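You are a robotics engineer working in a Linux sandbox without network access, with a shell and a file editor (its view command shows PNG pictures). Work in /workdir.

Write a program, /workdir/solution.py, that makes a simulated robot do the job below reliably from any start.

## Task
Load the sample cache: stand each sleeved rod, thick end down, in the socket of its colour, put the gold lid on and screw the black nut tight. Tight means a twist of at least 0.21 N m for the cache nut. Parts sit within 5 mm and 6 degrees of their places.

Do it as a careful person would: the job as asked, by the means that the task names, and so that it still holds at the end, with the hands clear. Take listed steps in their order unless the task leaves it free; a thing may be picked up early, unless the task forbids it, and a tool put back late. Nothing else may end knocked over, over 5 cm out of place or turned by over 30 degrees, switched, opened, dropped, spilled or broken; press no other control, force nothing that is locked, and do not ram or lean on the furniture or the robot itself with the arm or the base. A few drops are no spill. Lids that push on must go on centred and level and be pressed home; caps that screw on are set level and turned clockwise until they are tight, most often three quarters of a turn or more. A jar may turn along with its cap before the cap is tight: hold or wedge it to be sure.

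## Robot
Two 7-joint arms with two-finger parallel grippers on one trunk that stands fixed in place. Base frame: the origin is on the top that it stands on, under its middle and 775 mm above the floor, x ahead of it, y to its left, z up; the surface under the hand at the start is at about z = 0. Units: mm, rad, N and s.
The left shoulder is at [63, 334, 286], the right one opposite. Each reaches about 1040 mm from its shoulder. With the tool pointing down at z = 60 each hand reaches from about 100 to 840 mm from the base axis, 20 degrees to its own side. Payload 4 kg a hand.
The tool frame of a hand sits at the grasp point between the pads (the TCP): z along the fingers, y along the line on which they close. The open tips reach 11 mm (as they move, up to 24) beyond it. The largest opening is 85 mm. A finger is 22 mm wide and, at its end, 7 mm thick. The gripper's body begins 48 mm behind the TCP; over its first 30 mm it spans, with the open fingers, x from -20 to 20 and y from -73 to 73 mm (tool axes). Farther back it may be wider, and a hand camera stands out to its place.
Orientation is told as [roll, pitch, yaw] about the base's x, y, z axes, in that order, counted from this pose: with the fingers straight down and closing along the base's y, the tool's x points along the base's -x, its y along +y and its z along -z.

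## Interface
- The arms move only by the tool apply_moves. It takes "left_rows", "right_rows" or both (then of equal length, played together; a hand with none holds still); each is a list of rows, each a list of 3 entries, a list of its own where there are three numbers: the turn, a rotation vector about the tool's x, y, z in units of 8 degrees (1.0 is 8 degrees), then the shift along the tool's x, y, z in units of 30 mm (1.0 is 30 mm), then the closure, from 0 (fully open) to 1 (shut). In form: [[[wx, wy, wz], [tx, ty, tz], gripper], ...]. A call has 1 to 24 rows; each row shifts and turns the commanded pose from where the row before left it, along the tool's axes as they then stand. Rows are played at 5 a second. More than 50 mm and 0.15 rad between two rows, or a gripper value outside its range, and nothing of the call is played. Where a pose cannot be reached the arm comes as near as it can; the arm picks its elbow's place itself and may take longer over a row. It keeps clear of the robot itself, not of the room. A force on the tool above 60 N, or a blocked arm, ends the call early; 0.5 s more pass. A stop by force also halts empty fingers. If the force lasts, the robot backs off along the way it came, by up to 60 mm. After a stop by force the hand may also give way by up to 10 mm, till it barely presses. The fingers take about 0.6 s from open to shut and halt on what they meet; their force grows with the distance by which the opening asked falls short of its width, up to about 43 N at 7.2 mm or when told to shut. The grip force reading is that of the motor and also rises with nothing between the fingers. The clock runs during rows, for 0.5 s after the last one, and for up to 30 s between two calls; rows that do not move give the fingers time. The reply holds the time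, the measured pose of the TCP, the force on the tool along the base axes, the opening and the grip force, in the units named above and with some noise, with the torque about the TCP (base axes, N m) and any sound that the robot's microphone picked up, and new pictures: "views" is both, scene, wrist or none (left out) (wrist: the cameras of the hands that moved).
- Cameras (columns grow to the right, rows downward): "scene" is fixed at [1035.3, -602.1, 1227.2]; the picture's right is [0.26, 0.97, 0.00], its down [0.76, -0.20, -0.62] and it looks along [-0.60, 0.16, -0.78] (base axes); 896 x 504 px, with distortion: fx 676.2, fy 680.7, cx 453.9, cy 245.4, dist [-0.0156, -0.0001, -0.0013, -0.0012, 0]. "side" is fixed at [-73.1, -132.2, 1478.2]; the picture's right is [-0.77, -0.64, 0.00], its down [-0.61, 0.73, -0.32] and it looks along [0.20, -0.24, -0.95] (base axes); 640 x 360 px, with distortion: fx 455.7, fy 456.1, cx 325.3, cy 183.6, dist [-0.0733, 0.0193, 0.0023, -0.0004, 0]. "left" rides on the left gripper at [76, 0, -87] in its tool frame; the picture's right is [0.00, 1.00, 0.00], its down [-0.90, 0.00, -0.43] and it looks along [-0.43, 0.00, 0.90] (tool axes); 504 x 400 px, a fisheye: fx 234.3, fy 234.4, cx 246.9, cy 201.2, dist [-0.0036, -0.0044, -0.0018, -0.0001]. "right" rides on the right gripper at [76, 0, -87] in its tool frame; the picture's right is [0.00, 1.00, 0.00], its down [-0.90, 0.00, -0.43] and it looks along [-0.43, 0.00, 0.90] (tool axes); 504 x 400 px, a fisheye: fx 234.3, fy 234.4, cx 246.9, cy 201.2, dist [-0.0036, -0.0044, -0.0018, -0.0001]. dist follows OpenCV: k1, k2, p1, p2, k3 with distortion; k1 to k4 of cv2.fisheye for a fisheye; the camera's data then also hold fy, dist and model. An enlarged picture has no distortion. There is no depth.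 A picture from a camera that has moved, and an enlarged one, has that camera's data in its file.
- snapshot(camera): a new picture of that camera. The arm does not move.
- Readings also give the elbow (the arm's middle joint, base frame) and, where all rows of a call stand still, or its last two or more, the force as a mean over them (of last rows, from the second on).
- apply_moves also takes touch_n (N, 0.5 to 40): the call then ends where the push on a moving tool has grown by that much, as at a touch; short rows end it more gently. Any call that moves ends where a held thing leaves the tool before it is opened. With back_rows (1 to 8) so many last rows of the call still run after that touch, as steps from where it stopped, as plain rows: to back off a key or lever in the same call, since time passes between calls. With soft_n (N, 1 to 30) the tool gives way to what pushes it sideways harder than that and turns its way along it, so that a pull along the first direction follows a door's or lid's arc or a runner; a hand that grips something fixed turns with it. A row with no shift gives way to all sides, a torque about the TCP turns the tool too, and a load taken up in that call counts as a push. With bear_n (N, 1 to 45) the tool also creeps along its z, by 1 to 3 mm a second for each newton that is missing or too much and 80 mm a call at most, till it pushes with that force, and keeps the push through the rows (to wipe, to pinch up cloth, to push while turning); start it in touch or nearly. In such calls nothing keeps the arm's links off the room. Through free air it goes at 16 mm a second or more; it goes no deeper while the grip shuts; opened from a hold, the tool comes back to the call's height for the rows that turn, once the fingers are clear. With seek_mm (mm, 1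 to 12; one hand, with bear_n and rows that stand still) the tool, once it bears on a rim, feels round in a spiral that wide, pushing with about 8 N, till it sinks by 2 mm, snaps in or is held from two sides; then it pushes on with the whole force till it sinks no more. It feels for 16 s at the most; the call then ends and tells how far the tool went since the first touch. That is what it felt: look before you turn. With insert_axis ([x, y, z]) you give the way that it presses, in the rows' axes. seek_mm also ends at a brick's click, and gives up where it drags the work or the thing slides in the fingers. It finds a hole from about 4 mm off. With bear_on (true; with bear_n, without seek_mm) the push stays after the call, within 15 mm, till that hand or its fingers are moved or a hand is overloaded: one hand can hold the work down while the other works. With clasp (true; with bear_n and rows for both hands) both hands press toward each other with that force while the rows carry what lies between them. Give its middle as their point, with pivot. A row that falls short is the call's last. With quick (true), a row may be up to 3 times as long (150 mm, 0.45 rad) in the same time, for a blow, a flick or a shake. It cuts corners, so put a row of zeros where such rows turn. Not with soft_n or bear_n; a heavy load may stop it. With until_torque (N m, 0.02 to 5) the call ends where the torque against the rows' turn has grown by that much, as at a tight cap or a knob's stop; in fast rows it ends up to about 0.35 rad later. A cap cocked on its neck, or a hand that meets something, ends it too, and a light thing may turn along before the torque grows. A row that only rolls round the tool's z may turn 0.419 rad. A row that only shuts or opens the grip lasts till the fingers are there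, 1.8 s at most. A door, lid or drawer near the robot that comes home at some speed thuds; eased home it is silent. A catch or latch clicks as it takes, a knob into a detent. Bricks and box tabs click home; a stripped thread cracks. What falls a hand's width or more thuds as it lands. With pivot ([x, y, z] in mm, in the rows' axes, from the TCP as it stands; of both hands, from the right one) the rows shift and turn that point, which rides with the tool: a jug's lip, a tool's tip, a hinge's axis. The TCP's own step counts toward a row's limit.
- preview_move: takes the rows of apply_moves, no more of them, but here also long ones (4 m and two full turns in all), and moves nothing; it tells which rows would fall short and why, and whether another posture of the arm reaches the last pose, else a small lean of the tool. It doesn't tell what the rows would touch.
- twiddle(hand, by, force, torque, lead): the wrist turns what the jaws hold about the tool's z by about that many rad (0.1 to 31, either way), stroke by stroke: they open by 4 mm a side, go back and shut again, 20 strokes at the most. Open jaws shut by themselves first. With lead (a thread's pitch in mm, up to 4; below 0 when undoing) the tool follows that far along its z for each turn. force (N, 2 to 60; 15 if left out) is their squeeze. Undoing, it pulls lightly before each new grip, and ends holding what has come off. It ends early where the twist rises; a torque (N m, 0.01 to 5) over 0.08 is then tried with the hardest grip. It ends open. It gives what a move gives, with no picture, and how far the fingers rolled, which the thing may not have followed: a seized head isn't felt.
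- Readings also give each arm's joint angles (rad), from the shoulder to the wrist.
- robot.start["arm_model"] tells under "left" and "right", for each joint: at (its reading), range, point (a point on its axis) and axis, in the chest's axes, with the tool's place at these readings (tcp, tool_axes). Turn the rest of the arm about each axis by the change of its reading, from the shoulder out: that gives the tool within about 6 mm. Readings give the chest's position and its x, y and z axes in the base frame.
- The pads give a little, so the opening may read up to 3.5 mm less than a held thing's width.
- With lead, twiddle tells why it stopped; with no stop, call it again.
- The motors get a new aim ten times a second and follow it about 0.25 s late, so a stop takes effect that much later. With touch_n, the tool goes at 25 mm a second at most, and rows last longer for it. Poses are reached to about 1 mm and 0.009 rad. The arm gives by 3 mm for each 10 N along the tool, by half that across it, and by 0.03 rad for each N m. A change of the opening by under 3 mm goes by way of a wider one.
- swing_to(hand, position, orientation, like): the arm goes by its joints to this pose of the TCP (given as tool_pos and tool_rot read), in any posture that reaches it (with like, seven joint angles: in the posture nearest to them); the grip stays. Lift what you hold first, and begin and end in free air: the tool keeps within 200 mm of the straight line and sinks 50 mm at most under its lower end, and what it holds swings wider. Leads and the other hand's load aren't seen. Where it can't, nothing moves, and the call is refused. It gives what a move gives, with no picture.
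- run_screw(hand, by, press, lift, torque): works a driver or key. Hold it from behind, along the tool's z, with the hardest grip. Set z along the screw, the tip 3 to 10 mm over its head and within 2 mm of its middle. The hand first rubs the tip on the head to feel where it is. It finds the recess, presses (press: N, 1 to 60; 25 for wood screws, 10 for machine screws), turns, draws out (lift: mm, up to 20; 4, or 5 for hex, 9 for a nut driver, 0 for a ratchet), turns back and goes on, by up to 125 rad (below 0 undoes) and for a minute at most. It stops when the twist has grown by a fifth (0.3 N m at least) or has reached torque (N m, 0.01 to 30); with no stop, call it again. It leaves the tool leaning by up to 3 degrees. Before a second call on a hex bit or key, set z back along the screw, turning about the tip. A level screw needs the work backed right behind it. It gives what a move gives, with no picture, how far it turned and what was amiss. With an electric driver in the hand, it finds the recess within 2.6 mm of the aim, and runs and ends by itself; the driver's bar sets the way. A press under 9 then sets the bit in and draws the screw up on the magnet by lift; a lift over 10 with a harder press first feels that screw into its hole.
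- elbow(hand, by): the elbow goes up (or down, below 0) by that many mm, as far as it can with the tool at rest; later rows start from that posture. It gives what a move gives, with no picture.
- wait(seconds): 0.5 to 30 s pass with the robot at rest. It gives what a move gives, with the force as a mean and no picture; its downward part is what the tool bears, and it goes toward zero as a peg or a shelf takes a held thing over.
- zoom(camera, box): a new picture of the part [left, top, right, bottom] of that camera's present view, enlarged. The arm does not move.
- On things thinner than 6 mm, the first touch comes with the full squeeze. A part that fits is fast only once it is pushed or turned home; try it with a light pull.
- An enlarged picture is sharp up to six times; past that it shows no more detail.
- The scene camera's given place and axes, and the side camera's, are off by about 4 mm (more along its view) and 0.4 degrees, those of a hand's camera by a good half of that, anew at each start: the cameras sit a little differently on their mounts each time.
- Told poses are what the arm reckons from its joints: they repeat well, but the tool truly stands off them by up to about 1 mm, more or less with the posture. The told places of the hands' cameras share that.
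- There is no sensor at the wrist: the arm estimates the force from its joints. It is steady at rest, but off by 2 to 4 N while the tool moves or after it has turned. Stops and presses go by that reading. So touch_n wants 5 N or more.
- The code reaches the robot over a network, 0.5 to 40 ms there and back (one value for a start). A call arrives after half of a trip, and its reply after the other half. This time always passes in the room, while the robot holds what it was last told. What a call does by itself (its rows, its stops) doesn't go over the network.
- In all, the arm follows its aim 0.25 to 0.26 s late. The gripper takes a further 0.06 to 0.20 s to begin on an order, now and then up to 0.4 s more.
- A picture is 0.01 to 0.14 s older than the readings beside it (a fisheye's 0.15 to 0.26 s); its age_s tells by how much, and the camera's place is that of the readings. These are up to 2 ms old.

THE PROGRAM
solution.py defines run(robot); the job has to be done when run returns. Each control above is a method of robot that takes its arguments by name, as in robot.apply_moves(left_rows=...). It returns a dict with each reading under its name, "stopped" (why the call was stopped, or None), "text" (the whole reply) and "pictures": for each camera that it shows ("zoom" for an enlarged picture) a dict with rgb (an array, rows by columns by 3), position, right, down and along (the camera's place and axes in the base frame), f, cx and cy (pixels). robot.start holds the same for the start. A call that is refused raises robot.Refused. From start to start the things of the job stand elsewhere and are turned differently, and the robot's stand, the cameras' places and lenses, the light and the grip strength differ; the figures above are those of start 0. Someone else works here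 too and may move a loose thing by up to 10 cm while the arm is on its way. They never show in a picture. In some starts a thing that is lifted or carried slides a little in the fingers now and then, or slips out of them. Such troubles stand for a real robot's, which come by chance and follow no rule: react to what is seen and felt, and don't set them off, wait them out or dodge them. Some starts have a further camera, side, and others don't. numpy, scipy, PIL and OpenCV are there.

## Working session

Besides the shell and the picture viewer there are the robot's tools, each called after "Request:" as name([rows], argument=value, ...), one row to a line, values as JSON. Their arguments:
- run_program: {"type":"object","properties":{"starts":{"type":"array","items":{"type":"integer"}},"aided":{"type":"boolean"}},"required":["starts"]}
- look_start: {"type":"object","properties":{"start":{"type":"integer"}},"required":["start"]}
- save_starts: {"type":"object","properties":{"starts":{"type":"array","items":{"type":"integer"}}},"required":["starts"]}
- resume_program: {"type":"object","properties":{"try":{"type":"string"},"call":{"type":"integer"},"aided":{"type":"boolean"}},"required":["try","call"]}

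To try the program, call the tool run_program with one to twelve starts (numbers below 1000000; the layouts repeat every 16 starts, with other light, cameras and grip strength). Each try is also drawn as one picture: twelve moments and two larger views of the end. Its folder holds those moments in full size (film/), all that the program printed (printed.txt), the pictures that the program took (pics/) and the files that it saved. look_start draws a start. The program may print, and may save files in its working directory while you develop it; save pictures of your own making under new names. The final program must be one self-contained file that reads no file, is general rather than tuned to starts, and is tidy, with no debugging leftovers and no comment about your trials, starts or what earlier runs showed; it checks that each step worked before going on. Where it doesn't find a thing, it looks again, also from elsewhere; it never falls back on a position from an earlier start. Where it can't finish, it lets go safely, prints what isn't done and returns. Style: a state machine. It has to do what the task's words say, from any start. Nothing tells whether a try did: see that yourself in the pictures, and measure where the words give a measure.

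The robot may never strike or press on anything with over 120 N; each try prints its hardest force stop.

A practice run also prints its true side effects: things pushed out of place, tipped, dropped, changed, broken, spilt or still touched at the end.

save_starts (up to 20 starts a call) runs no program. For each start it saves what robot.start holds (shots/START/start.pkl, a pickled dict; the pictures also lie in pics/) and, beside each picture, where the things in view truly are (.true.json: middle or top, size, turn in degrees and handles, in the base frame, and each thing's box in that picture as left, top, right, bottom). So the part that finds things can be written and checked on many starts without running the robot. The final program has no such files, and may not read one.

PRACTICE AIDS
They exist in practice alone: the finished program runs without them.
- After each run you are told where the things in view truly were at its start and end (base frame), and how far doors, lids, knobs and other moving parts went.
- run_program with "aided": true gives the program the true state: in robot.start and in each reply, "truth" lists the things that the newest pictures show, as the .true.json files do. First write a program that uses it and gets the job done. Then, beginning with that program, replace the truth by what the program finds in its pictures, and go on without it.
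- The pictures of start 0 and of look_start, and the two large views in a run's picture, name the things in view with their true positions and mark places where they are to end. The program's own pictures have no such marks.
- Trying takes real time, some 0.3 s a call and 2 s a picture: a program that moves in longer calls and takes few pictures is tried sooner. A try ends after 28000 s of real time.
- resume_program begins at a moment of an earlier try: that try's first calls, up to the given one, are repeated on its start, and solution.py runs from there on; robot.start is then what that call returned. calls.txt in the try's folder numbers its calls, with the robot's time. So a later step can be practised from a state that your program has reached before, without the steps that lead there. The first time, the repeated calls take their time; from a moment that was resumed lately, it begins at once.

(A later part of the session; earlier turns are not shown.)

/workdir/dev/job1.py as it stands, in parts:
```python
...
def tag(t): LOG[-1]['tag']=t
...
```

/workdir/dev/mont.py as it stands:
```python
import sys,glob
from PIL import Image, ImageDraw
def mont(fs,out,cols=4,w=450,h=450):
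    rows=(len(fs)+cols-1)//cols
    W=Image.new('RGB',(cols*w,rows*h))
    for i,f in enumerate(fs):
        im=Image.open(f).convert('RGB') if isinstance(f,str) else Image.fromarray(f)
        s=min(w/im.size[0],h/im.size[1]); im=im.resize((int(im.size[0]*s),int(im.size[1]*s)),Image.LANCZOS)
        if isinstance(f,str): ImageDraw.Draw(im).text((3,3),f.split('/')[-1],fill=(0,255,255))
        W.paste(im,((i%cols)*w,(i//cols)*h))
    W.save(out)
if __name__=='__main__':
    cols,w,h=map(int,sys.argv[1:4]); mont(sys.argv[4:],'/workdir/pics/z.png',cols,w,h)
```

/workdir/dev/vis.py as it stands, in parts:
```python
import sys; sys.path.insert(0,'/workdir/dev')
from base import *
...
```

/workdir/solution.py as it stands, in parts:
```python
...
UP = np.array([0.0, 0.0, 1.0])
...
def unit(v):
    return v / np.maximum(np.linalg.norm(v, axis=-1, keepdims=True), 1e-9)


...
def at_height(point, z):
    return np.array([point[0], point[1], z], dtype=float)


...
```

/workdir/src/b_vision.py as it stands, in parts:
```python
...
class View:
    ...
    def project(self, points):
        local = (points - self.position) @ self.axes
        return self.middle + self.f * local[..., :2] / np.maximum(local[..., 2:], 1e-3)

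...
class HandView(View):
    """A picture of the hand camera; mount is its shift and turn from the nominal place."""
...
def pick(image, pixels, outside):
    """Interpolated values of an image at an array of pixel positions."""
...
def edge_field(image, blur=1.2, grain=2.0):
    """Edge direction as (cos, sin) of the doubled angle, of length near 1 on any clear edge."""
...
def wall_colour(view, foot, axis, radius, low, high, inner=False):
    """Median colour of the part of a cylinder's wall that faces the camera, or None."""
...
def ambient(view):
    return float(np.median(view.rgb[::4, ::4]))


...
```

Request:
run_program(starts=[0,1,4,6,7,8,9,10,11,12,13,14], aided=true)

```text
start 0: the program ran to its end; ended at 163 s after 119 calls; force stops 0; side effects: cache nut is still touched; picture: runs/009_start0/film.png
truly, at the start (base frame, mm): sleeved rod middle [460.0, -321.0, 80.0], turned 166.0 degrees; sleeved rod middle [466.0, -380.0, 80.0], turned -144.0 degrees; sleeved rod middle [454.0, -261.0, 80.0], turned 116.0 degrees; sleeved rod middle [400.0, -327.0, 80.0], turned -34.0 degrees; sleeved rod middle [472.0, -440.0, 80.0], turned -94.0 degrees; sleeved rod middle [413.0, -446.0, 80.0], turned 66.0 degrees; cache lid middle [20.0, -835.0, 14.0], turned -84.0 degrees; cache nut middle [121.0, -804.0, 9.0], turned 122.0 degrees; rod rack middle [433.0, -354.0, 21.0], turned -84.0 degrees; weighing cup middle [480.0, -560.0, 40.0], turned -90.0 degrees; soil tamper middle [240.0, -220.0, 68.0], turned -90.0 degrees; soil cup middle [620.0, -550.0, 48.0], turned -90.0 degrees; soil scoop middle [610.0, -350.0, 21.0], turned -90.0 degrees; bench scale middle [510.0, -730.0, 9.0], turned -90.0 degrees
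truly, at the end (base frame, mm): sleeved rod middle [85.0, -685.0, 90.0], turned 79.0 degrees; sleeved rod middle [466.0, -380.0, 80.0], turned -144.0 degrees; sleeved rod middle [119.0, -625.0, 90.0], turned 27.0 degrees; sleeved rod middle [400.0, -327.0, 80.0], turned -34.0 degrees; sleeved rod middle [50.0, -625.0, 90.0], turned -166.0 degrees; sleeved rod middle [413.0, -446.0, 80.0], turned 66.0 degrees; cache lid middle [85.0, -645.0, 169.0], turned -84.0 degrees; cache nut middle [85.0, -645.0, 198.0], turned 122.0 degrees; sample cache middle [85.0, -645.0, 98.0], turned -90.0 degrees; bench scale tare button middle [424.0, -785.0, 19.0], slid to -0.0 (shut 0.0, open 2.0); weighing cup middle [480.0, -560.0, 40.0], turned -90.0 degrees; tote lid middle [901.0, 191.0, 123.0], turned -84.0 degrees; tote lid middle [902.0, 197.0, 110.0], turned -84.0 degrees
truly, parts that move: bench scale tare button slides from 0 (shut) to 2 (open) mm: -0 at the start, -0 to -0 on the way, -0 at the end

start 1: the program ran to its end; ended at 192 s after 132 calls; force stops 0; side effects: cache nut is still touched; picture: runs/009_start1/film.png
truly, at the start (base frame, mm): sleeved rod middle [496.0, -257.0, 80.0], turned 143.0 degrees; sleeved rod middle [478.0, -315.0, 80.0], turned -167.0 degrees; sleeved rod middle [513.0, -200.0, 80.0], turned 93.0 degrees; sleeved rod middle [438.0, -240.0, 80.0], turned -57.0 degrees; sleeved rod middle [461.0, -372.0, 80.0], turned -117.0 degrees; sleeved rod middle [404.0, -355.0, 80.0], turned 43.0 degrees; cache lid middle [34.0, -836.0, 14.0], turned 104.0 degrees; cache nut middle [148.0, -756.0, 9.0], turned -169.0 degrees; weighing cup middle [480.0, -560.0, 40.0], turned -90.0 degrees; soil cup middle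 [620.0, -550.0, 48.0], turned -90.0 degrees; jar lid middle [750.0, -470.0, 89.0], turned -86.0 degrees; jar lid middle [758.0, -565.0, 89.0], turned -78.0 degrees; soil scoop middle [610.0, -350.0, 21.0], turned -90.0 degrees; rod rack middle [458.0, -277.0, 21.0], turned -107.0 degrees; bench scale middle [510.0, -730.0, 9.0], turned -90.0 degrees; jar lid middle [758.0, -375.0, 89.0], turned -94.0 degrees
truly, at the end (base frame, mm): sleeved rod middle [85.0, -684.0, 90.0], turned 48.0 degrees; sleeved rod middle [50.0, -625.0, 90.0], turned 99.0 degrees; sleeved rod middle [120.0, -625.0, 90.0], turned -1.0 degrees; sleeved rod middle [85.0, -605.0, 90.0], turned -155.0 degrees; sleeved rod middle [461.0, -372.0, 80.0], turned -117.0 degrees; sleeved rod middle [50.0, -665.0, 90.0], turned -44.0 degrees; cache lid middle [85.0, -644.0, 169.0], turned 104.0 degrees; cache nut middle [85.0, -645.0, 198.0], turned -169.0 degrees; sample cache middle [85.0, -645.0, 98.0], turned -90.0 degrees; bench scale tare button middle [424.0, -785.0, 19.0], slid to -0.0 (shut 0.0, open 2.0); tote lid middle [901.0, 192.0, 123.0], turned -84.0 degrees; tote lid middle [902.0, 197.0, 110.0], turned -84.0 degrees; weighing cup middle [480.0, -560.0, 40.0], turned -90.0 degrees
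truly, parts that move: bench scale tare button slides from 0 (shut) to 2 (open) mm: -0 at the start, -0 to -0 on the way, -0 at the end

start 4: the program ran to its end; ended at 220 s after 156 calls; force stops 0; side effects: cache nut is still touched; picture: runs/009_start4/film.png
truly, at the start (base frame, mm): sleeved rod middle [420.0, -236.0, 80.0], turned 177.0 degrees; sleeved rod middle [437.0, -293.0, 80.0], turned -133.0 degrees; sleeved rod middle [403.0, -178.0, 80.0], turned 127.0 degrees; sleeved rod middle [363.0, -253.0, 80.0], turned -23.0 degrees; sleeved rod middle [454.0, -351.0, 80.0], turned -83.0 degrees; sleeved rod middle [397.0, -368.0, 80.0], turned 77.0 degrees; cache lid middle [39.0, -815.0, 14.0], turned 3.0 degrees; cache nut middle [153.0, -840.0, 9.0], turned -144.0 degrees; weighing cup middle [480.0, -560.0, 40.0], turned -90.0 degrees; soil cup middle [620.0, -550.0, 48.0], turned -90.0 degrees; bench scale middle [510.0, -730.0, 9.0], turned -90.0 degrees; bench scale tare button middle [424.0, -785.0, 19.0], slid to -0.0 (shut 0.0, open 2.0); jar lid middle [758.0, -565.0, 89.0], turned -78.0 degrees; jar lid middle [750.0, -470.0, 89.0], turned -86.0 degrees; sample jar middle [758.0, -565.0, 47.0], turned -78.0 degrees; gravel cup middle [760.0, -680.0, 45.0], turned -90.0 degrees
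truly, at the end (base frame, mm): sleeved rod middle [85.0, -685.0, 90.0], turned 77.0 degrees; sleeved rod middle [120.0, -665.0, 90.0], turned 141.0 degrees; sleeved rod middle [119.0, -625.0, 90.0], turned 25.0 degrees; sleeved rod middle [85.0, -605.0, 90.0], turned -121.0 degrees; sleeved rod middle [50.0, -625.0, 90.0], turned -169.0 degrees; sleeved rod middle [50.0, -665.0, 90.0], turned -12.0 degrees; cache lid middle [84.0, -644.0, 169.0], turned 3.0 degrees; cache nut middle [85.0, -645.0, 198.0], turned -144.0 degrees; sample cache middle [85.0, -645.0, 98.0], turned -90.0 degrees; bench scale tare button middle [424.0, -785.0, 19.0], slid to -0.0 (shut 0.0, open 2.0); tote lid middle [901.0, 191.0, 123.0], turned -84.0 degrees; tote lid middle [902.0, 197.0, 110.0], turned -84.0 degrees; weighing cup middle [480.0, -560.0, 40.0], turned -90.0 degrees
truly, parts that move: bench scale tare button slides from 0 (shut) to 2 (open) mm: -0 at the start, -0 to -0 on the way, -0 at the end

start 6: the program ran to its end; ended at 182 s after 131 calls; force stops 0; side effects: cache nut is still touched; picture: runs/009_start6/film.png
truly, at the start (base frame, mm): sleeved rod middle [465.0, -319.0, 80.0], turned -177.0 degrees; sleeved rod middle [488.0, -374.0, 80.0], turned -127.0 degrees; sleeved rod middle [441.0, -264.0, 80.0], turned 133.0 degrees; sleeved rod middle [409.0, -342.0, 80.0], turned -17.0 degrees; sleeved rod middle [511.0, -429.0, 80.0], turned -77.0 degrees; sleeved rod middle [456.0, -453.0, 80.0], turned 83.0 degrees; cache lid middle [-11.0, -822.0, 14.0], turned 154.0 degrees; cache nut middle [102.0, -805.0, 9.0], turned 170.0 degrees; weighing cup middle [480.0, -560.0, 40.0], turned -90.0 degrees; soil tamper middle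 [240.0, -220.0, 68.0], turned -90.0 degrees; rod rack middle [449.0, -358.0, 21.0], turned -67.0 degrees; soil cup middle [620.0, -550.0, 48.0], turned -90.0 degrees; bench scale middle [510.0, -730.0, 9.0], turned -90.0 degrees; bench scale tare button middle [424.0, -785.0, 19.0], slid to -0.0 (shut 0.0, open 2.0); sample cache middle [85.0, -645.0, 98.0], turned -90.0 degrees
truly, at the end (base frame, mm): sleeved rod middle [85.0, -685.0, 90.0], turned 95.0 degrees; sleeved rod middle [119.0, -665.0, 90.0], turned 159.0 degrees; sleeved rod middle [441.0, -264.0, 80.0], turned 133.0 degrees; sleeved rod middle [85.0, -605.0, 90.0], turned -100.0 degrees; sleeved rod middle [50.0, -625.0, 90.0], turned -161.0 degrees; sleeved rod middle [50.0, -665.0, 90.0], turned 9.0 degrees; cache lid middle [86.0, -645.0, 169.0], turned 155.0 degrees; cache nut middle [85.0, -645.0, 198.0], turned 170.0 degrees; sample cache middle [85.0, -645.0, 98.0], turned -90.0 degrees; bench scale tare button middle [424.0, -785.0, 19.0], slid to -0.0 (shut 0.0, open 2.0); weighing cup middle [480.0, -560.0, 40.0], turned -90.0 degrees
truly, parts that move: bench scale tare button slides from 0 (shut) to 2 (open) mm: -0 at the start, -0 to -0 on the way, -0 at the end

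start 7: the program ran to its end; ended at 195 s after 135 calls; force stops 0; side effects: cache nut is still touched; picture: runs/009_start7/film.png
truly, at the start (base frame, mm): sleeved rod middle [462.0, -260.0, 80.0], turned 172.0 degrees; sleeved rod middle [475.0, -319.0, 80.0], turned -138.0 degrees; sleeved rod middle [450.0, -201.0, 80.0], turned 122.0 degrees; sleeved rod middle [404.0, -272.0, 80.0], turned -28.0 degrees; sleeved rod middle [487.0, -378.0, 80.0], turned -88.0 degrees; sleeved rod middle [428.0, -390.0, 80.0], turned 72.0 degrees; cache lid middle [25.0, -807.0, 14.0], turned 47.0 degrees; cache nut middle [151.0, -791.0, 9.0], turned 112.0 degrees; weighing cup middle [480.0, -560.0, 40.0], turned -90.0 degrees; soil cup middle [620.0, -550.0, 48.0], turned -90.0 degrees; rod rack middle [439.0, -296.0, 21.0], turned -78.0 degrees; jar lid middle [750.0, -470.0, 89.0], turned -86.0 degrees; soil scoop middle [610.0, -350.0, 21.0], turned -90.0 degrees; bench scale middle [510.0, -730.0, 9.0], turned -90.0 degrees; jar lid middle [758.0, -565.0, 89.0], turned -78.0 degrees; sample jar middle [750.0, -470.0, 47.0], turned -86.0 degrees
truly, at the end (base frame, mm): sleeved rod middle [85.0, -685.0, 90.0], turned 77.0 degrees; sleeved rod middle [50.0, -625.0, 90.0], turned 129.0 degrees; sleeved rod middle [120.0, -625.0, 90.0], turned 23.0 degrees; sleeved rod middle [85.0, -605.0, 90.0], turned -120.0 degrees; sleeved rod middle [487.0, -378.0, 80.0], turned -88.0 degrees; sleeved rod middle [51.0, -665.0, 90.0], turned -10.0 degrees; cache lid middle [85.0, -644.0, 169.0], turned 47.0 degrees; cache nut middle [85.0, -646.0, 202.0], turned 110.0 degrees; sample cache middle [85.0, -645.0, 98.0], turned -90.0 degrees; bench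 scale tare button middle [424.0, -785.0, 19.0], slid to -0.0 (shut 0.0, open 2.0); tote lid middle [901.0, 192.0, 123.0], turned -84.0 degrees; weighing cup middle [480.0, -560.0, 40.0], turned -90.0 degrees; tote lid middle [902.0, 197.0, 110.0], turned -84.0 degrees
truly, parts that move: bench scale tare button slides from 0 (shut) to 2 (open) mm: -0 at the start, -0 to -0 on the way, -0 at the end

start 8: the program ran to its end; ended at 223 s after 154 calls; force stops 0; side effects: cache nut is still touched; picture: runs/009_start8/film.png
truly, at the start (base frame, mm): sleeved rod middle [492.0, -178.0, 80.0], turned 155.0 degrees; sleeved rod middle [487.0, -238.0, 80.0], turned -155.0 degrees; sleeved rod middle [497.0, -118.0, 80.0], turned 105.0 degrees; sleeved rod middle [432.0, -173.0, 80.0], turned -45.0 degrees; sleeved rod middle [482.0, -297.0, 80.0], turned -105.0 degrees; sleeved rod middle [422.0, -292.0, 80.0], turned 55.0 degrees; cache lid middle [33.0, -708.0, 14.0], turned -76.0 degrees; cache nut middle [140.0, -735.0, 9.0], turned -40.0 degrees; weighing cup middle [480.0, -460.0, 40.0], turned -90.0 degrees; soil cup middle [620.0, -450.0, 48.0], turned -90.0 degrees; bench scale middle [510.0, -630.0, 9.0], turned -90.0 degrees; bench scale tare button middle [424.0, -685.0, 19.0], slid to -0.0 (shut 0.0, open 2.0); jar lid middle [758.0, -465.0, 89.0], turned -78.0 degrees; rod rack middle [459.0, -205.0, 21.0], turned -95.0 degrees; soil tamper middle [240.0, -120.0, 68.0], turned -90.0 degrees; jar lid middle [750.0, -370.0, 89.0], turned -86.0 degrees
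truly, at the end (base frame, mm): sleeved rod middle [85.0, -585.0, 90.0], turned 51.0 degrees; sleeved rod middle [119.0, -565.0, 90.0], turned 117.0 degrees; sleeved rod middle [120.0, -525.0, 90.0], turned 6.0 degrees; sleeved rod middle [85.0, -505.0, 90.0], turned -152.0 degrees; sleeved rod middle [51.0, -525.0, 90.0], turned 158.0 degrees; sleeved rod middle [50.0, -566.0, 90.0], turned -43.0 degrees; cache lid middle [85.0, -545.0, 169.0], turned -75.0 degrees; cache nut middle [85.0, -545.0, 198.0], turned -39.0 degrees; sample cache middle [85.0, -545.0, 98.0], turned -90.0 degrees; tote lid middle [901.0, 292.0, 123.0], turned -84.0 degrees; tote lid middle [902.0, 297.0, 110.0], turned -84.0 degrees; bench scale tare button middle [424.0, -685.0, 19.0], slid to -0.0 (shut 0.0, open 2.0); weighing cup middle [480.0, -460.0, 40.0], turned -90.0 degrees; stock tote middle [902.0, 297.0, 52.0], turned -84.0 degrees
truly, parts that move: bench scale tare button slides from 0 (shut) to 2 (open) mm: -0 at the start, -0 to -0 on the way, -0 at the end

start 9: the program ran to its end; ended at 195 s after 139 calls; force stops 0; side effects: cache nut is still touched; picture: runs/009_start9/film.png
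truly, at the start (base frame, mm): sleeved rod middle [457.0, -249.0, 80.0], turned 167.0 degrees; sleeved rod middle [464.0, -308.0, 80.0], turned -143.0 degrees; sleeved rod middle [450.0, -189.0, 80.0], turned 117.0 degrees; sleeved rod middle [398.0, -256.0, 80.0], turned -33.0 degrees; sleeved rod middle [471.0, -368.0, 80.0], turned -93.0 degrees; sleeved rod middle [411.0, -375.0, 80.0], turned 67.0 degrees; cache lid middle [-13.0, -829.0, 14.0], turned 78.0 degrees; cache nut middle [115.0, -786.0, 9.0], turned 37.0 degrees; weighing cup middle [480.0, -560.0, 40.0], turned -90.0 degrees; bench scale tare button middle [424.0, -785.0, 19.0], slid to -0.0 (shut 0.0, open 2.0); bench scale middle [510.0, -730.0, 9.0], turned -90.0 degrees; soil cup middle [620.0, -550.0, 48.0], turned -90.0 degrees; rod rack middle [431.0, -282.0, 21.0], turned -83.0 degrees; jar lid middle [758.0, -565.0, 89.0], turned -78.0 degrees; soil tamper middle [240.0, -220.0, 68.0], turned -90.0 degrees; gravel cup middle [760.0, -680.0, 45.0], turned -90.0 degrees
truly, at the end (base frame, mm): sleeved rod middle [84.0, -685.0, 90.0], turned 66.0 degrees; sleeved rod middle [119.0, -665.0, 90.0], turned 138.0 degrees; sleeved rod middle [119.0, -625.0, 90.0], turned 17.0 degrees; sleeved rod middle [84.0, -605.0, 90.0], turned -131.0 degrees; sleeved rod middle [471.0, -368.0, 80.0], turned -93.0 degrees; sleeved rod middle [50.0, -625.0, 90.0], turned -18.0 degrees; cache lid middle [85.0, -645.0, 169.0], turned 73.0 degrees; cache nut middle [85.0, -645.0, 198.0], turned 37.0 degrees; sample cache middle [85.0, -645.0, 98.0], turned -90.0 degrees; tote lid middle [901.0, 191.0, 123.0], turned -84.0 degrees; bench scale tare button middle [424.0, -785.0, 19.0], slid to -0.0 (shut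 0.0, open 2.0); tote lid middle [902.0, 197.0, 110.0], turned -84.0 degrees; weighing cup middle [480.0, -560.0, 40.0], turned -90.0 degrees
truly, parts that move: bench scale tare button slides from 0 (shut) to 2 (open) mm: -0 at the start, -0 to -0 on the way, -0 at the end

start 10: the program ran to its end; ended at 198 s after 141 calls; force stops 0; side effects: cache nut is still touched; picture: runs/009_start10/film.png
truly, at the start (base frame, mm): sleeved rod middle [484.0, -250.0, 80.0], turned 172.0 degrees; sleeved rod middle [496.0, -308.0, 80.0], turned -138.0 degrees; sleeved rod middle [472.0, -191.0, 80.0], turned 122.0 degrees; sleeved rod middle [425.0, -262.0, 80.0], turned -28.0 degrees; sleeved rod middle [508.0, -367.0, 80.0], turned -88.0 degrees; sleeved rod middle [449.0, -379.0, 80.0], turned 72.0 degrees; cache lid middle [29.0, -809.0, 14.0], turned 175.0 degrees; cache nut middle [151.0, -803.0, 9.0], turned 59.0 degrees; weighing cup middle [480.0, -560.0, 40.0], turned -90.0 degrees; rod rack middle [461.0, -285.0, 21.0], turned -78.0 degrees; soil tamper middle [240.0, -220.0, 68.0], turned -90.0 degrees; soil cup middle [620.0, -550.0, 48.0], turned -90.0 degrees; bench scale middle [510.0, -730.0, 9.0], turned -90.0 degrees; bench scale tare button middle [424.0, -785.0, 19.0], slid to -0.0 (shut 0.0, open 2.0); jar lid middle [750.0, -280.0, 89.0], turned -102.0 degrees
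truly, at the end (base frame, mm): sleeved rod middle [85.0, -685.0, 90.0], turned 75.0 degrees; sleeved rod middle [496.0, -308.0, 80.0], turned -138.0 degrees; sleeved rod middle [120.0, -625.0, 90.0], turned 24.0 degrees; sleeved rod middle [85.0, -605.0, 90.0], turned -124.0 degrees; sleeved rod middle [508.0, -367.0, 80.0], turned -88.0 degrees; sleeved rod middle [50.0, -625.0, 90.0], turned -13.0 degrees; cache lid middle [84.0, -645.0, 169.0], turned 175.0 degrees; cache nut middle [85.0, -645.0, 198.0], turned 59.0 degrees; sample cache middle [85.0, -645.0, 98.0], turned -90.0 degrees; bench scale tare button middle [424.0, -785.0, 19.0], slid to -0.0 (shut 0.0, open 2.0); tote lid middle [901.0, 191.0, 123.0], turned -84.0 degrees; tote lid middle [902.0, 197.0, 110.0], turned -84.0 degrees; weighing cup middle [480.0, -560.0, 40.0], turned -90.0 degrees
truly, parts that move: bench scale tare button slides from 0 (shut) to 2 (open) mm: -0 at the start, -0 to -0 on the way, -0 at the end

start 11: the program ran to its end; ended at 149 s after 110 calls; force stops 0; side effects: cache nut is still touched; picture: runs/009_start11/film.png
truly, at the start (base frame, mm): sleeved rod middle [470.0, -330.0, 80.0], turned 167.0 degrees; sleeved rod middle [478.0, -390.0, 80.0], turned -143.0 degrees; sleeved rod middle [463.0, -271.0, 80.0], turned 117.0 degrees; sleeved rod middle [411.0, -338.0, 80.0], turned -33.0 degrees; sleeved rod middle [485.0, -449.0, 80.0], turned -93.0 degrees; sleeved rod middle [426.0, -457.0, 80.0], turned 67.0 degrees; cache lid middle [-13.0, -847.0, 14.0], turned 9.0 degrees; cache nut middle [146.0, -817.0, 9.0], turned -50.0 degrees; weighing cup middle [480.0, -560.0, 40.0], turned -90.0 degrees; bench scale middle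 [510.0, -730.0, 9.0], turned -90.0 degrees; bench scale tare button middle [424.0, -785.0, 19.0], slid to -0.0 (shut 0.0, open 2.0); soil cup middle [620.0, -550.0, 48.0], turned -90.0 degrees; rod rack middle [444.0, -364.0, 21.0], turned -83.0 degrees; jar lid middle [758.0, -565.0, 89.0], turned -78.0 degrees; jar lid middle [750.0, -470.0, 89.0], turned -86.0 degrees; soil tamper middle [240.0, -220.0, 68.0], turned -90.0 degrees
truly, at the end (base frame, mm): sleeved rod middle [85.0, -685.0, 90.0], turned 82.0 degrees; sleeved rod middle [478.0, -390.0, 80.0], turned -143.0 degrees; sleeved rod middle [463.0, -271.0, 80.0], turned 117.0 degrees; sleeved rod middle [85.0, -605.0, 90.0], turned -116.0 degrees; sleeved rod middle [51.0, -625.0, 90.0], turned -169.0 degrees; sleeved rod middle [426.0, -457.0, 80.0], turned 67.0 degrees; cache lid middle [85.0, -644.0, 169.0], turned 14.0 degrees; cache nut middle [85.0, -645.0, 198.0], turned -50.0 degrees; sample cache middle [85.0, -645.0, 98.0], turned -90.0 degrees; bench scale tare button middle [424.0, -785.0, 19.0], slid to -0.0 (shut 0.0, open 2.0); tote lid middle [901.0, 192.0, 123.0], turned -84.0 degrees; tote lid middle [902.0, 197.0, 110.0], turned -84.0 degrees; weighing cup middle [480.0, -560.0, 40.0], turned -90.0 degrees
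truly, parts that move: bench scale tare button slides from 0 (shut) to 2 (open) mm: -0 at the start, -0 to -0 on the way, -0 at the end

start 12: the program ran to its end; ended at 195 s after 143 calls; force stops 0; side effects: cache nut is still touched; picture: runs/009_start12/film.png
truly, at the start (base frame, mm): sleeved rod middle [495.0, -329.0, 80.0], turned 146.0 degrees; sleeved rod middle [481.0, -387.0, 80.0], turned -164.0 degrees; sleeved rod middle [510.0, -271.0, 80.0], turned 96.0 degrees; sleeved rod middle [437.0, -315.0, 80.0], turned -54.0 degrees; sleeved rod middle [467.0, -446.0, 80.0], turned -114.0 degrees; sleeved rod middle [408.0, -431.0, 80.0], turned 46.0 degrees; cache lid middle [2.0, -797.0, 14.0], turned -8.0 degrees; cache nut middle [148.0, -792.0, 9.0], turned -44.0 degrees; weighing cup middle [480.0, -560.0, 40.0], turned -90.0 degrees; bench scale middle [510.0, -730.0, 9.0], turned -90.0 degrees; bench scale tare button middle [424.0, -785.0, 19.0], slid to -0.0 (shut 0.0, open 2.0); soil cup middle [620.0, -550.0, 48.0], turned -90.0 degrees; rod rack middle [459.0, -351.0, 21.0], turned -104.0 degrees; jar lid middle [758.0, -565.0, 89.0], turned -78.0 degrees; jar lid middle [750.0, -470.0, 89.0], turned -86.0 degrees; sample jar middle [758.0, -565.0, 47.0], turned -78.0 degrees
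truly, at the end (base frame, mm): sleeved rod middle [85.0, -684.0, 90.0], turned 60.0 degrees; sleeved rod middle [120.0, -665.0, 90.0], turned 123.0 degrees; sleeved rod middle [510.0, -271.0, 80.0], turned 96.0 degrees; sleeved rod middle [85.0, -605.0, 90.0], turned -142.0 degrees; sleeved rod middle [51.0, -625.0, 90.0], turned 170.0 degrees; sleeved rod middle [51.0, -665.0, 90.0], turned -30.0 degrees; cache lid middle [-28.0, -753.0, 14.0], turned -7.0 degrees; cache nut middle [85.0, -645.0, 198.0], turned -43.0 degrees; sample cache middle [85.0, -645.0, 98.0], turned -90.0 degrees; bench scale tare button middle [424.0, -785.0, 19.0], slid to -0.0 (shut 0.0, open 2.0); tote lid middle [901.0, 192.0, 123.0], turned -84.0 degrees; tote lid middle [902.0, 197.0, 110.0], turned -84.0 degrees; weighing cup middle [480.0, -560.0, 40.0], turned -90.0 degrees
truly, parts that move: bench scale tare button slides from 0 (shut) to 2 (open) mm: -0 at the start, -0 to -0 on the way, -0 at the end

start 13: the program ran to its end; ended at 213 s after 148 calls; force stops 0; side effects: cache nut is still touched; picture: runs/009_start13/film.png
truly, at the start (base frame, mm): sleeved rod middle [448.0, -291.0, 80.0], turned -178.0 degrees; sleeved rod middle [471.0, -346.0, 80.0], turned -128.0 degrees; sleeved rod middle [426.0, -235.0, 80.0], turned 132.0 degrees; sleeved rod middle [392.0, -313.0, 80.0], turned -18.0 degrees; sleeved rod middle [493.0, -402.0, 80.0], turned -78.0 degrees; sleeved rod middle [437.0, -425.0, 80.0], turned 82.0 degrees; cache lid middle [19.0, -800.0, 14.0], turned -109.0 degrees; cache nut middle [159.0, -801.0, 9.0], turned 157.0 degrees; weighing cup middle [480.0, -560.0, 40.0], turned -90.0 degrees; bench scale middle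 [510.0, -730.0, 9.0], turned -90.0 degrees; bench scale tare button middle [424.0, -785.0, 19.0], slid to -0.0 (shut 0.0, open 2.0); soil cup middle [620.0, -550.0, 48.0], turned -90.0 degrees; jar lid middle [758.0, -565.0, 89.0], turned -78.0 degrees; rod rack middle [432.0, -330.0, 21.0], turned -68.0 degrees; jar lid middle [750.0, -470.0, 89.0], turned -86.0 degrees; sample jar middle [758.0, -565.0, 47.0], turned -78.0 degrees
truly, at the end (base frame, mm): sleeved rod middle [85.0, -685.0, 90.0], turned 90.0 degrees; sleeved rod middle [471.0, -346.0, 80.0], turned -128.0 degrees; sleeved rod middle [120.0, -625.0, 90.0], turned 39.0 degrees; sleeved rod middle [85.0, -605.0, 90.0], turned -102.0 degrees; sleeved rod middle [51.0, -625.0, 90.0], turned -161.0 degrees; sleeved rod middle [51.0, -665.0, 90.0], turned 4.0 degrees; cache lid middle [85.0, -645.0, 169.0], turned -109.0 degrees; cache nut middle [85.0, -645.0, 198.0], turned 166.0 degrees; sample cache middle [85.0, -645.0, 98.0], turned -90.0 degrees; bench scale tare button middle [424.0, -785.0, 19.0], slid to -0.0 (shut 0.0, open 2.0); tote lid middle [901.0, 191.0, 123.0], turned -84.0 degrees; tote lid middle [902.0, 197.0, 110.0], turned -84.0 degrees; weighing cup middle [480.0, -560.0, 40.0], turned -90.0 degrees
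truly, parts that move: bench scale tare button slides from 0 (shut) to 2 (open) mm: -0 at the start, -0 to -0 on the way, -0 at the end

start 14: the program ran to its end; ended at 139 s after 101 calls; force stops 0; side effects: cache nut is still touched; picture: runs/009_start14/film.png
truly, at the start (base frame, mm): sleeved rod middle [500.0, -337.0, 80.0], turned 151.0 degrees; sleeved rod middle [491.0, -396.0, 80.0], turned -159.0 degrees; sleeved rod middle [510.0, -278.0, 80.0], turned 101.0 degrees; sleeved rod middle [441.0, -327.0, 80.0], turned -49.0 degrees; sleeved rod middle [482.0, -455.0, 80.0], turned -109.0 degrees; sleeved rod middle [422.0, -446.0, 80.0], turned 51.0 degrees; cache lid middle [10.0, -835.0, 14.0], turned -49.0 degrees; cache nut middle [158.0, -773.0, 9.0], turned 39.0 degrees; weighing cup middle [480.0, -560.0, 40.0], turned -90.0 degrees; soil cup middle [620.0, -550.0, 48.0], turned -90.0 degrees; bench scale middle [510.0, -730.0, 9.0], turned -90.0 degrees; bench scale tare button middle [424.0, -785.0, 19.0], slid to -0.0 (shut 0.0, open 2.0); rod rack middle [466.0, -362.0, 21.0], turned -99.0 degrees; jar lid middle [758.0, -565.0, 89.0], turned -78.0 degrees; jar lid middle [750.0, -470.0, 89.0], turned -86.0 degrees; soil tamper middle [240.0, -220.0, 68.0], turned -90.0 degrees
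truly, at the end (base frame, mm): sleeved rod middle [85.0, -685.0, 90.0], turned 64.0 degrees; sleeved rod middle [491.0, -396.0, 80.0], turned -159.0 degrees; sleeved rod middle [510.0, -278.0, 80.0], turned 101.0 degrees; sleeved rod middle [85.0, -605.0, 90.0], turned -135.0 degrees; sleeved rod middle [51.0, -625.0, 90.0], turned 175.0 degrees; sleeved rod middle [422.0, -446.0, 80.0], turned 51.0 degrees; cache lid middle [85.0, -645.0, 169.0], turned -49.0 degrees; cache nut middle [85.0, -645.0, 198.0], turned 39.0 degrees; sample cache middle [85.0, -645.0, 98.0], turned -90.0 degrees; tote lid middle [901.0, 191.0, 123.0], turned -84.0 degrees; bench scale tare button middle [424.0, -785.0, 19.0], slid to -0.0 (shut 0.0, open 2.0); tote lid middle [902.0, 197.0, 110.0], turned -84.0 degrees; weighing cup middle [480.0, -560.0, 40.0], turned -90.0 degrees
truly, parts that move: bench scale tare button slides from 0 (shut) to 2 (open) mm: -0 at the start, -0 to -0 on the way, -0 at the end
```

```bash
cd /workdir; ls runs
```

```text
002_start2
003_start2
004_start3
005_start3
006_start3
007_start3
008_start5
009_start0
009_start1
009_start10
009_start11
009_start12
009_start13
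009_start14
009_start4
009_start6
009_start7
009_start8
009_start9
```

```bash
cd /workdir; for s in 7 12; do echo == $s; grep -v '^ *$' runs/009_start$s/printed.txt | tail -11 | sed 's/np.float64//g; s/array//g' | cut -c1-200; done; grep -h -E 'BLOCKED' runs/009*/printed.txt; echo; for d in runs/009*; do echo $d $(grep -E '^  in' $d/printed.txt | awk '{print $2,$(NF-1),$NF}' | tr '\n' ';'); done; cat runs/009*/trace.txt | sed 's/.* q \[[^]]*\]//' | sed 's/row [0-9]*//' | sort | uniq -c
```

```text
== 7
  in True [ -0.03  -0.1  -32.59]
lid 0.8806400299072266 [  24.6 -806.8    0. ]
lid 0.6970975399017334 [  25.6 -807.3    0. ] [(([  25.21, -807.35,   27.  ]), (4.500162858077037), (0.9583333333333334)), (([  25.4 , -807.24,   27.  ]), (12.823073066723849), (0.5416666666666666)), 
  grip False 26.1 [-0.2   0.01 37.1 ]
stud 0.9862600564956665 [  84.91 -645.14  195.  ] 3.0206568538473735 1.0
  on True [  85.09 -644.71  154.9 ]
nut 0.9785038828849792 [ 151.  -790.2    0. ]
nut 0.8696826100349426 [ 151.  -790.7    0. ] [(([ 151.07, -790.65,   17.  ]), (4.338117284119449), (1.0)), (([ 151.07, -790.67,   17.  ]), (15.022926142153594), (0.9083333333333333))]
  grip False 31.3 [-0.51  0.04 25.7 ]
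stud 0.9933570623397827 [  84.74 -645.14  195.  ] 3.026228567099169 1.0
  on True [  85.36 -645.79  190.8 ]
== 12
  in True [ -0.19   0.24 -34.1 ]
lid 0.9283450245857239 [   2.  -798.4    0. ]
lid 0.058985400944948196 [   1.25 -804.4     0.  ] [(([   1.17, -804.34,   27.  ]), (4.921940581827102), (0.5333333333333333)), (([   0.9 , -804.22,   27.  ]), (12.897917988407144), (0.483333333333333
  grip False 0.0 [-0.44  0.   37.2 ]
stud 0.9893853664398193 [  85.37 -646.13  195.  ] 3.01632403404633 1.0
  on True [  84.86 -646.1   182.4 ]
nut 0.9777778387069702 [ 149.  -792.8    0. ]
nut 0.8048158884048462 [ 149.   -792.55    0.  ] [(([ 148.94, -792.55,   17.  ]), (4.372210098413503), (1.0)), (([ 148.94, -792.56,   17.  ]), (15.061693767001737), (0.9083333333333333))]
  grip False 31.3 [ 0.17  0.42 25.7 ]
stud 0.9897099733352661 [  85.14 -646.08  195.  ] 3.019132774932283 1.0
  on True [  85.24 -645.78  189.4 ]

runs/009_start0 True -29.5 ];True -32.7 ];False -38. ];True -33.9 ];
runs/009_start1 True -33.8 ];True -34. ];True -33.9 ];True -34. ];True -33.8 ];
runs/009_start10 False -37.8 ];True -34. ];True -34.2 ];True -0.31 -33.99];True -33.9 ];
runs/009_start11 True -33.8 ];True -33. ];True -34.3 ];
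runs/009_start12 True -34.1 ];True -33.7 ];True -34. ];True -34.1 ];True -34.1 ];
runs/009_start13 True -33.8 ];False -38. ];True -34. ];True -33.7 ];True -33.8 ];True -32.2 ];
runs/009_start14 True -33.9 ];True -33.8 ];True -27.9 ];
runs/009_start4 True -34.1 ];True -34.2 ];True -33.2 ];True -34. ];True -32.8 ];True -34.2 ];
runs/009_start6 True -34. ];True -34.1 ];True -33.6 ];True -34. ];True -34.2 ];
runs/009_start7 True -34.2 ];True -32.5 ];True -34.2 ];True -32.8 ];True -0.1 -32.59];
runs/009_start8 True -34. ];True -34. ];True -34. ];True -30.8 ];True -34. ];True -34. ];
runs/009_start9 True -33.8 ];True 0.11 -34.19];True -32.7 ];True -34.2 ];True -34.3 ];
    970  
      1  left joints allow a turn about the tool's z of: [0.524, -5.934]
      2  left joints allow a turn about the tool's z of: [0.524, -6.109]
      3  left joints allow a turn about the tool's z of: [0.698, -5.76]
      1  left joints allow a turn about the tool's z of: [0.698, -5.934]
      1  left joints allow a turn about the tool's z of: [0.698, -6.109]
      3  left joints allow a turn about the tool's z of: [0.873, -5.76]
      1  left joints allow a turn about the tool's z of: [1.396, -5.411]
     73  stopped in  (right hand): the force on the tool changed by as much as was asked; the commanded pose now lies on the row's line, as far along as the tool got
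```

```bash
cd /workdir; cat > dev/L.py <<'E'
import sys,glob,pickle,os
sys.path.insert(0,'/workdir/dev')
for f in sorted(glob.glob('/workdir/src/*.py')): exec(compile(open(f).read(),f,'exec'))
from mont import mont
np.set_printoptions(precision=2,suppress=True,linewidth=200,legacy='1.25')
def load(d):
    out=[]
    for e in pickle.load(open(f'{d}/log.pkl' if '/' in d else f'/workdir/runs/{d}/log.pkl','rb')):
        v=HandView(e['pic'],e['pos'],e['mount']); v.tag=e.get('tag',''); v.truth=e['truth']; v.t=e['t']; v.mount=e['mount']; out.append(v)
    return out
def img(v,txt=''):
    im=v.picture['rgb'].copy(); cv2.putText(im,txt or v.tag,(4,18),0,.6,(0,255,255),2); return im
def show(ims,cols=4,w=400,h=None): mont(ims,'/workdir/pics/z.png',cols,w,h or w)
E
for s in 0 14 8 7; do grep -E '^  in|^  grip|^[a-z]+ 0' runs/009_start$s/printed.txt | head -22| cut -c1-48 | paste - - - | head -7; echo; done; python3 - <<'E'
import sys; sys.path.insert(0,'dev')
from L import *
ims=[]
L=load('009_start14'); T=[v for v in L if v.tag.split()[0] in('gripped','held','above')]; ims+=[img(v) for v in T[6:9]]
L=load('009_start7'); ims+=[img(v) for v in L if v.tag in('gripped nut','held nut')]
for s in (14,11,0):
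    L=load(f'009_start{s}'); ims+=[img(v) for v in L if v.tag=='rack']
show(ims[:10],5,360)
E
```

```text
cache 0.8543513417243958 Cache(foot=array([  82.	white 0.98 [ 472.59 -440.08  152.  ] 7.65 1.0 [1	  grip False 16.0 [ 0.09 -0.24 -5.3 ]
  in True [ -0.01  -0.19 -29.5 ]	yellow 0.72 [ 460.37 -320.81  152.  ] 7.62 0.73 	  grip False 15.5 [-0.55  0.23 -6.5 ]
  in True [  0.13  -0.08 -32.7 ]	red 0.47 [ 298.98 -171.59  152.  ] 7.28 0.53 [47	  grip False 0.0 [ 0.41  0.3  -5.9 ]
  in False [  0.2    0.24 -38.  ]	green 0.77 [ 454.17 -261.13  152.  ] 7.61 0.97 [	  grip False 16.0 [ 0.76  0.14 -5.7 ]
  in True [ -0.25  -0.62 -33.9 ]	lid 0.92594313621521 [  20.8 -835.6    0. ]	lid 0.7558817863464355 [  20.55 -835.6     0.  ]
  grip False 26.0 [-0.1   0.44 36.9 ]	stud 0.9742550849914551 [  84.86 -645.74  195.  	nut 0.9806394577026367 [ 121.6 -804.2    0. ]
nut 0.8482778072357178 [ 121.6  -803.95    0.  ]	  grip False 32.1 [-0.01 -0.47 26.8 ]	stud 0.9941314458847046 [  84.89 -645.5   195.  

cache 0.871623158454895 Cache(foot=array([  85.,	white 0.99 [ 481.73 -455.59  152.  ] 7.65 1.0 [1	  grip False 15.5 [ 0.02 -0.57 -5.9 ]
  in True [  0.07  -0.04 -33.9 ]	red 0.75 [ 441.19 -327.5   152.  ] 7.63 0.98 [10	  grip False 15.5 [ 0.   0.3 -7. ]
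  in True [ -0.55   0.1  -33.8 ]	yellow 0.79 [ 500.57 -337.06  152.  ] 7.7 0.82 [	  grip False 15.5 [-0.2  -0.51 -5.8 ]
  in True [  0.06  -0.94 -27.9 ]	lid 0.9046461582183838 [  11.2 -835.6    0. ]	lid 0.7327811121940613 [  10.45 -835.35    0.  ]
  grip False 25.7 [ 0.06  0.09 37.  ]	stud 0.9806692600250244 [  84.83 -645.65  195.  	nut 0.9643757343292236 [ 157.4 -773.     0. ]
nut 0.8224677443504333 [ 157.65 -772.75    0.  ]	  grip False 31.6 [-0.32 -0.04 25.8 ]	stud 0.9934729337692261 [  84.76 -645.69  195.  

cache 0.838879406452179 Cache(foot=array([  87.,	blue 0.7 [ 421.72 -292.04  152.  ] 7.64 0.94 [35	  grip False 15.8 [-0.12 -0.6  -6.1 ]
  in True [  0.16  -0.3  -34.  ]	white 0.99 [ 481.64 -297.4   152.  ] 7.66 1.0 [1	  grip False 15.5 [-0.22 -0.52 -6.4 ]
  in True [  0.19   0.24 -34.  ]	black 0.96 [ 486.61 -237.37  152.  ] 7.64 0.99 [	  grip False 15.8 [ 0.31 -0.08 -6.5 ]
  in True [ -0.28   0.11 -34.  ]	red 0.82 [ 431.41 -172.68  152.  ] 7.63 0.96 [11	  grip False 15.8 [-0.66  0.29 -5.51]
  in True [ -0.37  -0.22 -30.8 ]	yellow 0.81 [ 491.45 -177.52  152.  ] 7.72 0.83 	  grip False 15.8 [ 0.03 -0.07 -6.1 ]
  in True [ -0.21   0.15 -34.  ]	green 0.78 [ 496.65 -117.87  152.  ] 7.61 0.94 [	  grip False 15.5 [-0.55 -0.35 -5.8 ]
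  in True [ -0.07   0.2  -34.  ]	lid 0.9329891204833984 [  33.4 -709.     0. ]	lid 0.7243825793266296 [  33.65 -708.      0.  ]

cache 0.8525039553642273 Cache(foot=array([  84.	blue 0.78 [ 428.09 -389.65  152.  ] 7.72 0.86 [ 	  grip False 15.7 [-0.63  0.07 -6.  ]
  in True [  0.14  -0.18 -34.2 ]	red 0.88 [ 403.89 -272.23  152.  ] 7.62 0.88 [15	  grip False 15.9 [ 0.11 -0.35 -6.1 ]
  in True [ -0.4   -0.86 -32.5 ]	white 0.94 [ 474.75 -319.07  152.  ] 7.67 1.0 [4	  grip False 15.9 [-0.09 -0.   -6.4 ]
  in True [ -0.21  -0.24 -34.2 ]	yellow 0.83 [ 462.2  -260.27  152.  ] 7.71 0.88 	  grip False 15.9 [ 0.35  0.41 -6.3 ]
  in True [ -0.2   -0.05 -32.8 ]	green 0.79 [ 450.39 -201.48  152.  ] 7.59 0.95 [	  grip False 15.7 [-0.43  0.07 -6.4 ]
  in True [ -0.03  -0.1  -32.59]	lid 0.8806400299072266 [  24.6 -806.8    0. ]	lid 0.6970975399017334 [  25.6 -807.3    0. ] [(
  grip False 26.1 [-0.2   0.01 37.1 ]	stud 0.9862600564956665 [  84.91 -645.14  195.  	nut 0.9785038828849792 [ 151.  -790.2    0. ]
```

View /workdir/pics/z.png

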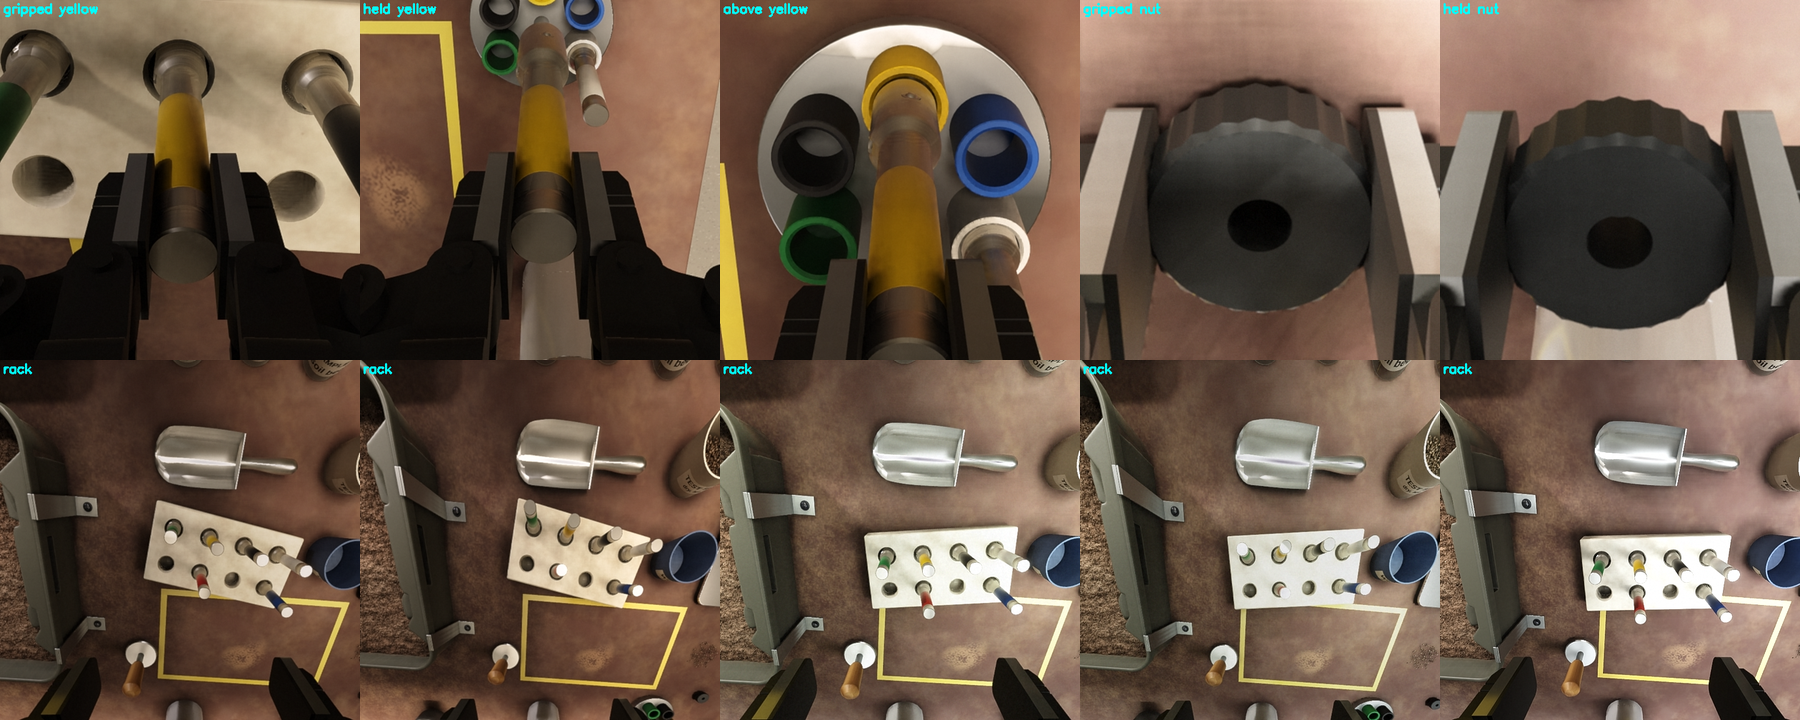

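```bash
cd /workdir; cat > dev/m4.py <<'E'
from L import *
import re
S=np.arange(-4,150,.25); Rr=np.arange(6.5,12.6,.1); acc=0; n=0; sil=0
cols={}
for d in sorted(glob.glob('runs/00[89]*')):
    L=load(d); txt=open(d+'/printed.txt').read()
    gs=re.findall(r'grip \w+ ([\d.]+) \[([^\]]*)\]',txt); ins=re.findall(r'  in \w+ \[([^\]]*)\]',txt)
    held=[i for i,v in enumerate(L) if v.tag.startswith('held')]
    rods=[np.array(t['centre']) for t in __import__('json').load(open('shots/%s/pics/000_scene.true.json'%d.split('start')[1]))['things'] if t['name']=='sleeved rod']
    for i,(w,g),ii in zip(held,gs,ins):
        if float(w)<10 or len(rods)<6: continue
        v=L[i]; g=np.array(g.split(),float); g[1]=0; z=float(ii.split()[2])
        hv=L[i-2]; k=np.argmin([np.linalg.norm((r-hv.tool_position)[:2]) for r in rods]); name=['yellow','black','green','red','white','blue'][k]
        ax=L[i-1].tool_axes.T@UP; ax[1]=0; A=v.tool_axes; foot=v.tool_position+A@(g-ax*144); a=A@ax
        c1=wall_colour(hv,at_height(rods[k],8),UP,8.25,100,125); c2=wall_colour(v,foot,a,8.25,100,125)
        cols.setdefault(name,[]).append(np.r_[c1,ambient(hv),c2,ambient(v)].astype(int))
        if abs(z+34)>.3: continue
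        E=edge_field(v.rgb)
        th=np.linspace(-1.1,1.1,23); rad=np.cos(th)[:,None]*A[:,0]+np.sin(th)[:,None]*A[:,1]; tan=np.cross(a,rad)
        P=foot+S[:,None,None,None]*a+Rr[None,:,None,None]*rad
        def sc(P,tan):
            u=v.project(P); t=unit(v.project(P+.1*tan)-u); e=pick(E,u,0)
            return -(e[...,0]*(t[...,0]**2-t[...,1]**2)+e[...,1]*2*t[...,0]*t[...,1])
        acc=acc+sc(P,tan).mean(-1); n+=1
        q=Rr/75.6; sil=sil+sum(sc(foot+S[:,None,None]*a+(Rr*q)[:,None]*A[:,0]+sg*(Rr*np.sqrt(1-q*q))[:,None]*A[:,1],a) for sg in(1,-1))/2
acc/=n; sil/=n
for i,j in np.argwhere((acc==maximum_filter(acc,(13,15)))&(acc>.25)): print(S[i],round(Rr[j],2),round(acc[i,j],2))
print([(S[i],round(Rr[sil[i].argmax()],1),round(sil[i].max(),1)) for i in range(0,len(S),20)])
for k,c in cols.items():
    c=np.array(c); print(k)
    if k in('white','black'): print(c)
    else:
        for o in (0,4):
            h=cv2.cvtColor(np.float32([c[:,o:o+3]]),cv2.COLOR_RGB2HSV)[0]; print(h.min(0),h.max(0))
E
python3 dev/m4.py
```

```text
2.0 11.0 0.74
39.0 10.8 0.58
42.75 7.6 0.29
71.5 7.9 0.86
126.75 7.3 0.66
132.75 11.1 0.34
144.5 7.9 0.72
[(-4.0, 11.0, 0.7), (1.0, 11.2, 0.7), (6.0, 11.2, 0.8), (11.0, 11.1, 0.8), (16.0, 11.2, 0.9), (21.0, 11.2, 0.9), (26.0, 11.2, 0.8), (31.0, 11.2, 0.8), (36.0, 11.3, 0.7), (41.0, 11.3, 0.8), (46.0, 10.9, 0.6), (51.0, 7.9, 0.6), (56.0, 7.6, 0.5), (61.0, 7.9, 0.9), (66.0, 8.1, 0.8), (71.0, 8.1, 0.9), (76.0, 8.0, 0.9), (81.0, 8.0, 0.9), (86.0, 8.1, 0.9), (91.0, 8.0, 0.9), (96.0, 7.9, 0.9), (101.0, 7.7, 0.8), (106.0, 10.5, 1.0), (111.0, 10.5, 1.0), (116.0, 10.5, 1.0), (121.0, 10.5, 1.0), (126.0, 10.5, 1.0), (131.0, 10.5, 1.0), (136.0, 10.5, 0.9), (141.0, 7.9, 0.7), (146.0, 7.6, 0.7)]
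blue
[218.33   0.45  38.  ] [225.65   0.71 121.  ]
[220.65   0.55  41.  ] [225.41   0.68  93.  ]
white
[[154 159 145 152 145 154 142 111]
 [149 144 133 152 174 172 165 135]
 [149 148 128 141 116 116 105 102]
 [101  94  84  98 105  97  89  81]
 [124 120 107 119 139 129 105  91]
 [131 116  98 111  97  85  67  88]
 [143 142 135 121 129 130 119 104]
 [126 125 115 131 125 126 115 100]
 [146 126 106 100 108  94  83  92]]
red
[ 3.4   0.74 97.  ] [  6.82   0.83 163.  ]
[ 3.43  0.8  95.  ] [  5.56   0.89 148.  ]
black
[[ 22  23  21 180  25  25  22 104]
 [ 32  30  26 205  30  28  25 139]
 [ 15  13  11 142  15  13  12  79]
 [ 23  23  22 182  17  16  14  90]
 [ 27  26  24 213  25  25  21 111]
 [ 30  27  25 195  24  22  18 116]
 [ 25  20  17 154  19  15  11  90]
 [ 20  17  17 145  17  14  11  73]]
yellow
[ 40.36   0.86 120.  ] [ 50.77   0.92 195.  ]
[ 41.42   0.88 120.  ] [ 51.97   0.94 182.  ]
green
[118.38   0.57  62.  ] [130.38   0.66  95.  ]
[116.     0.52  45.  ] [128.4    0.62  86.  ]
```

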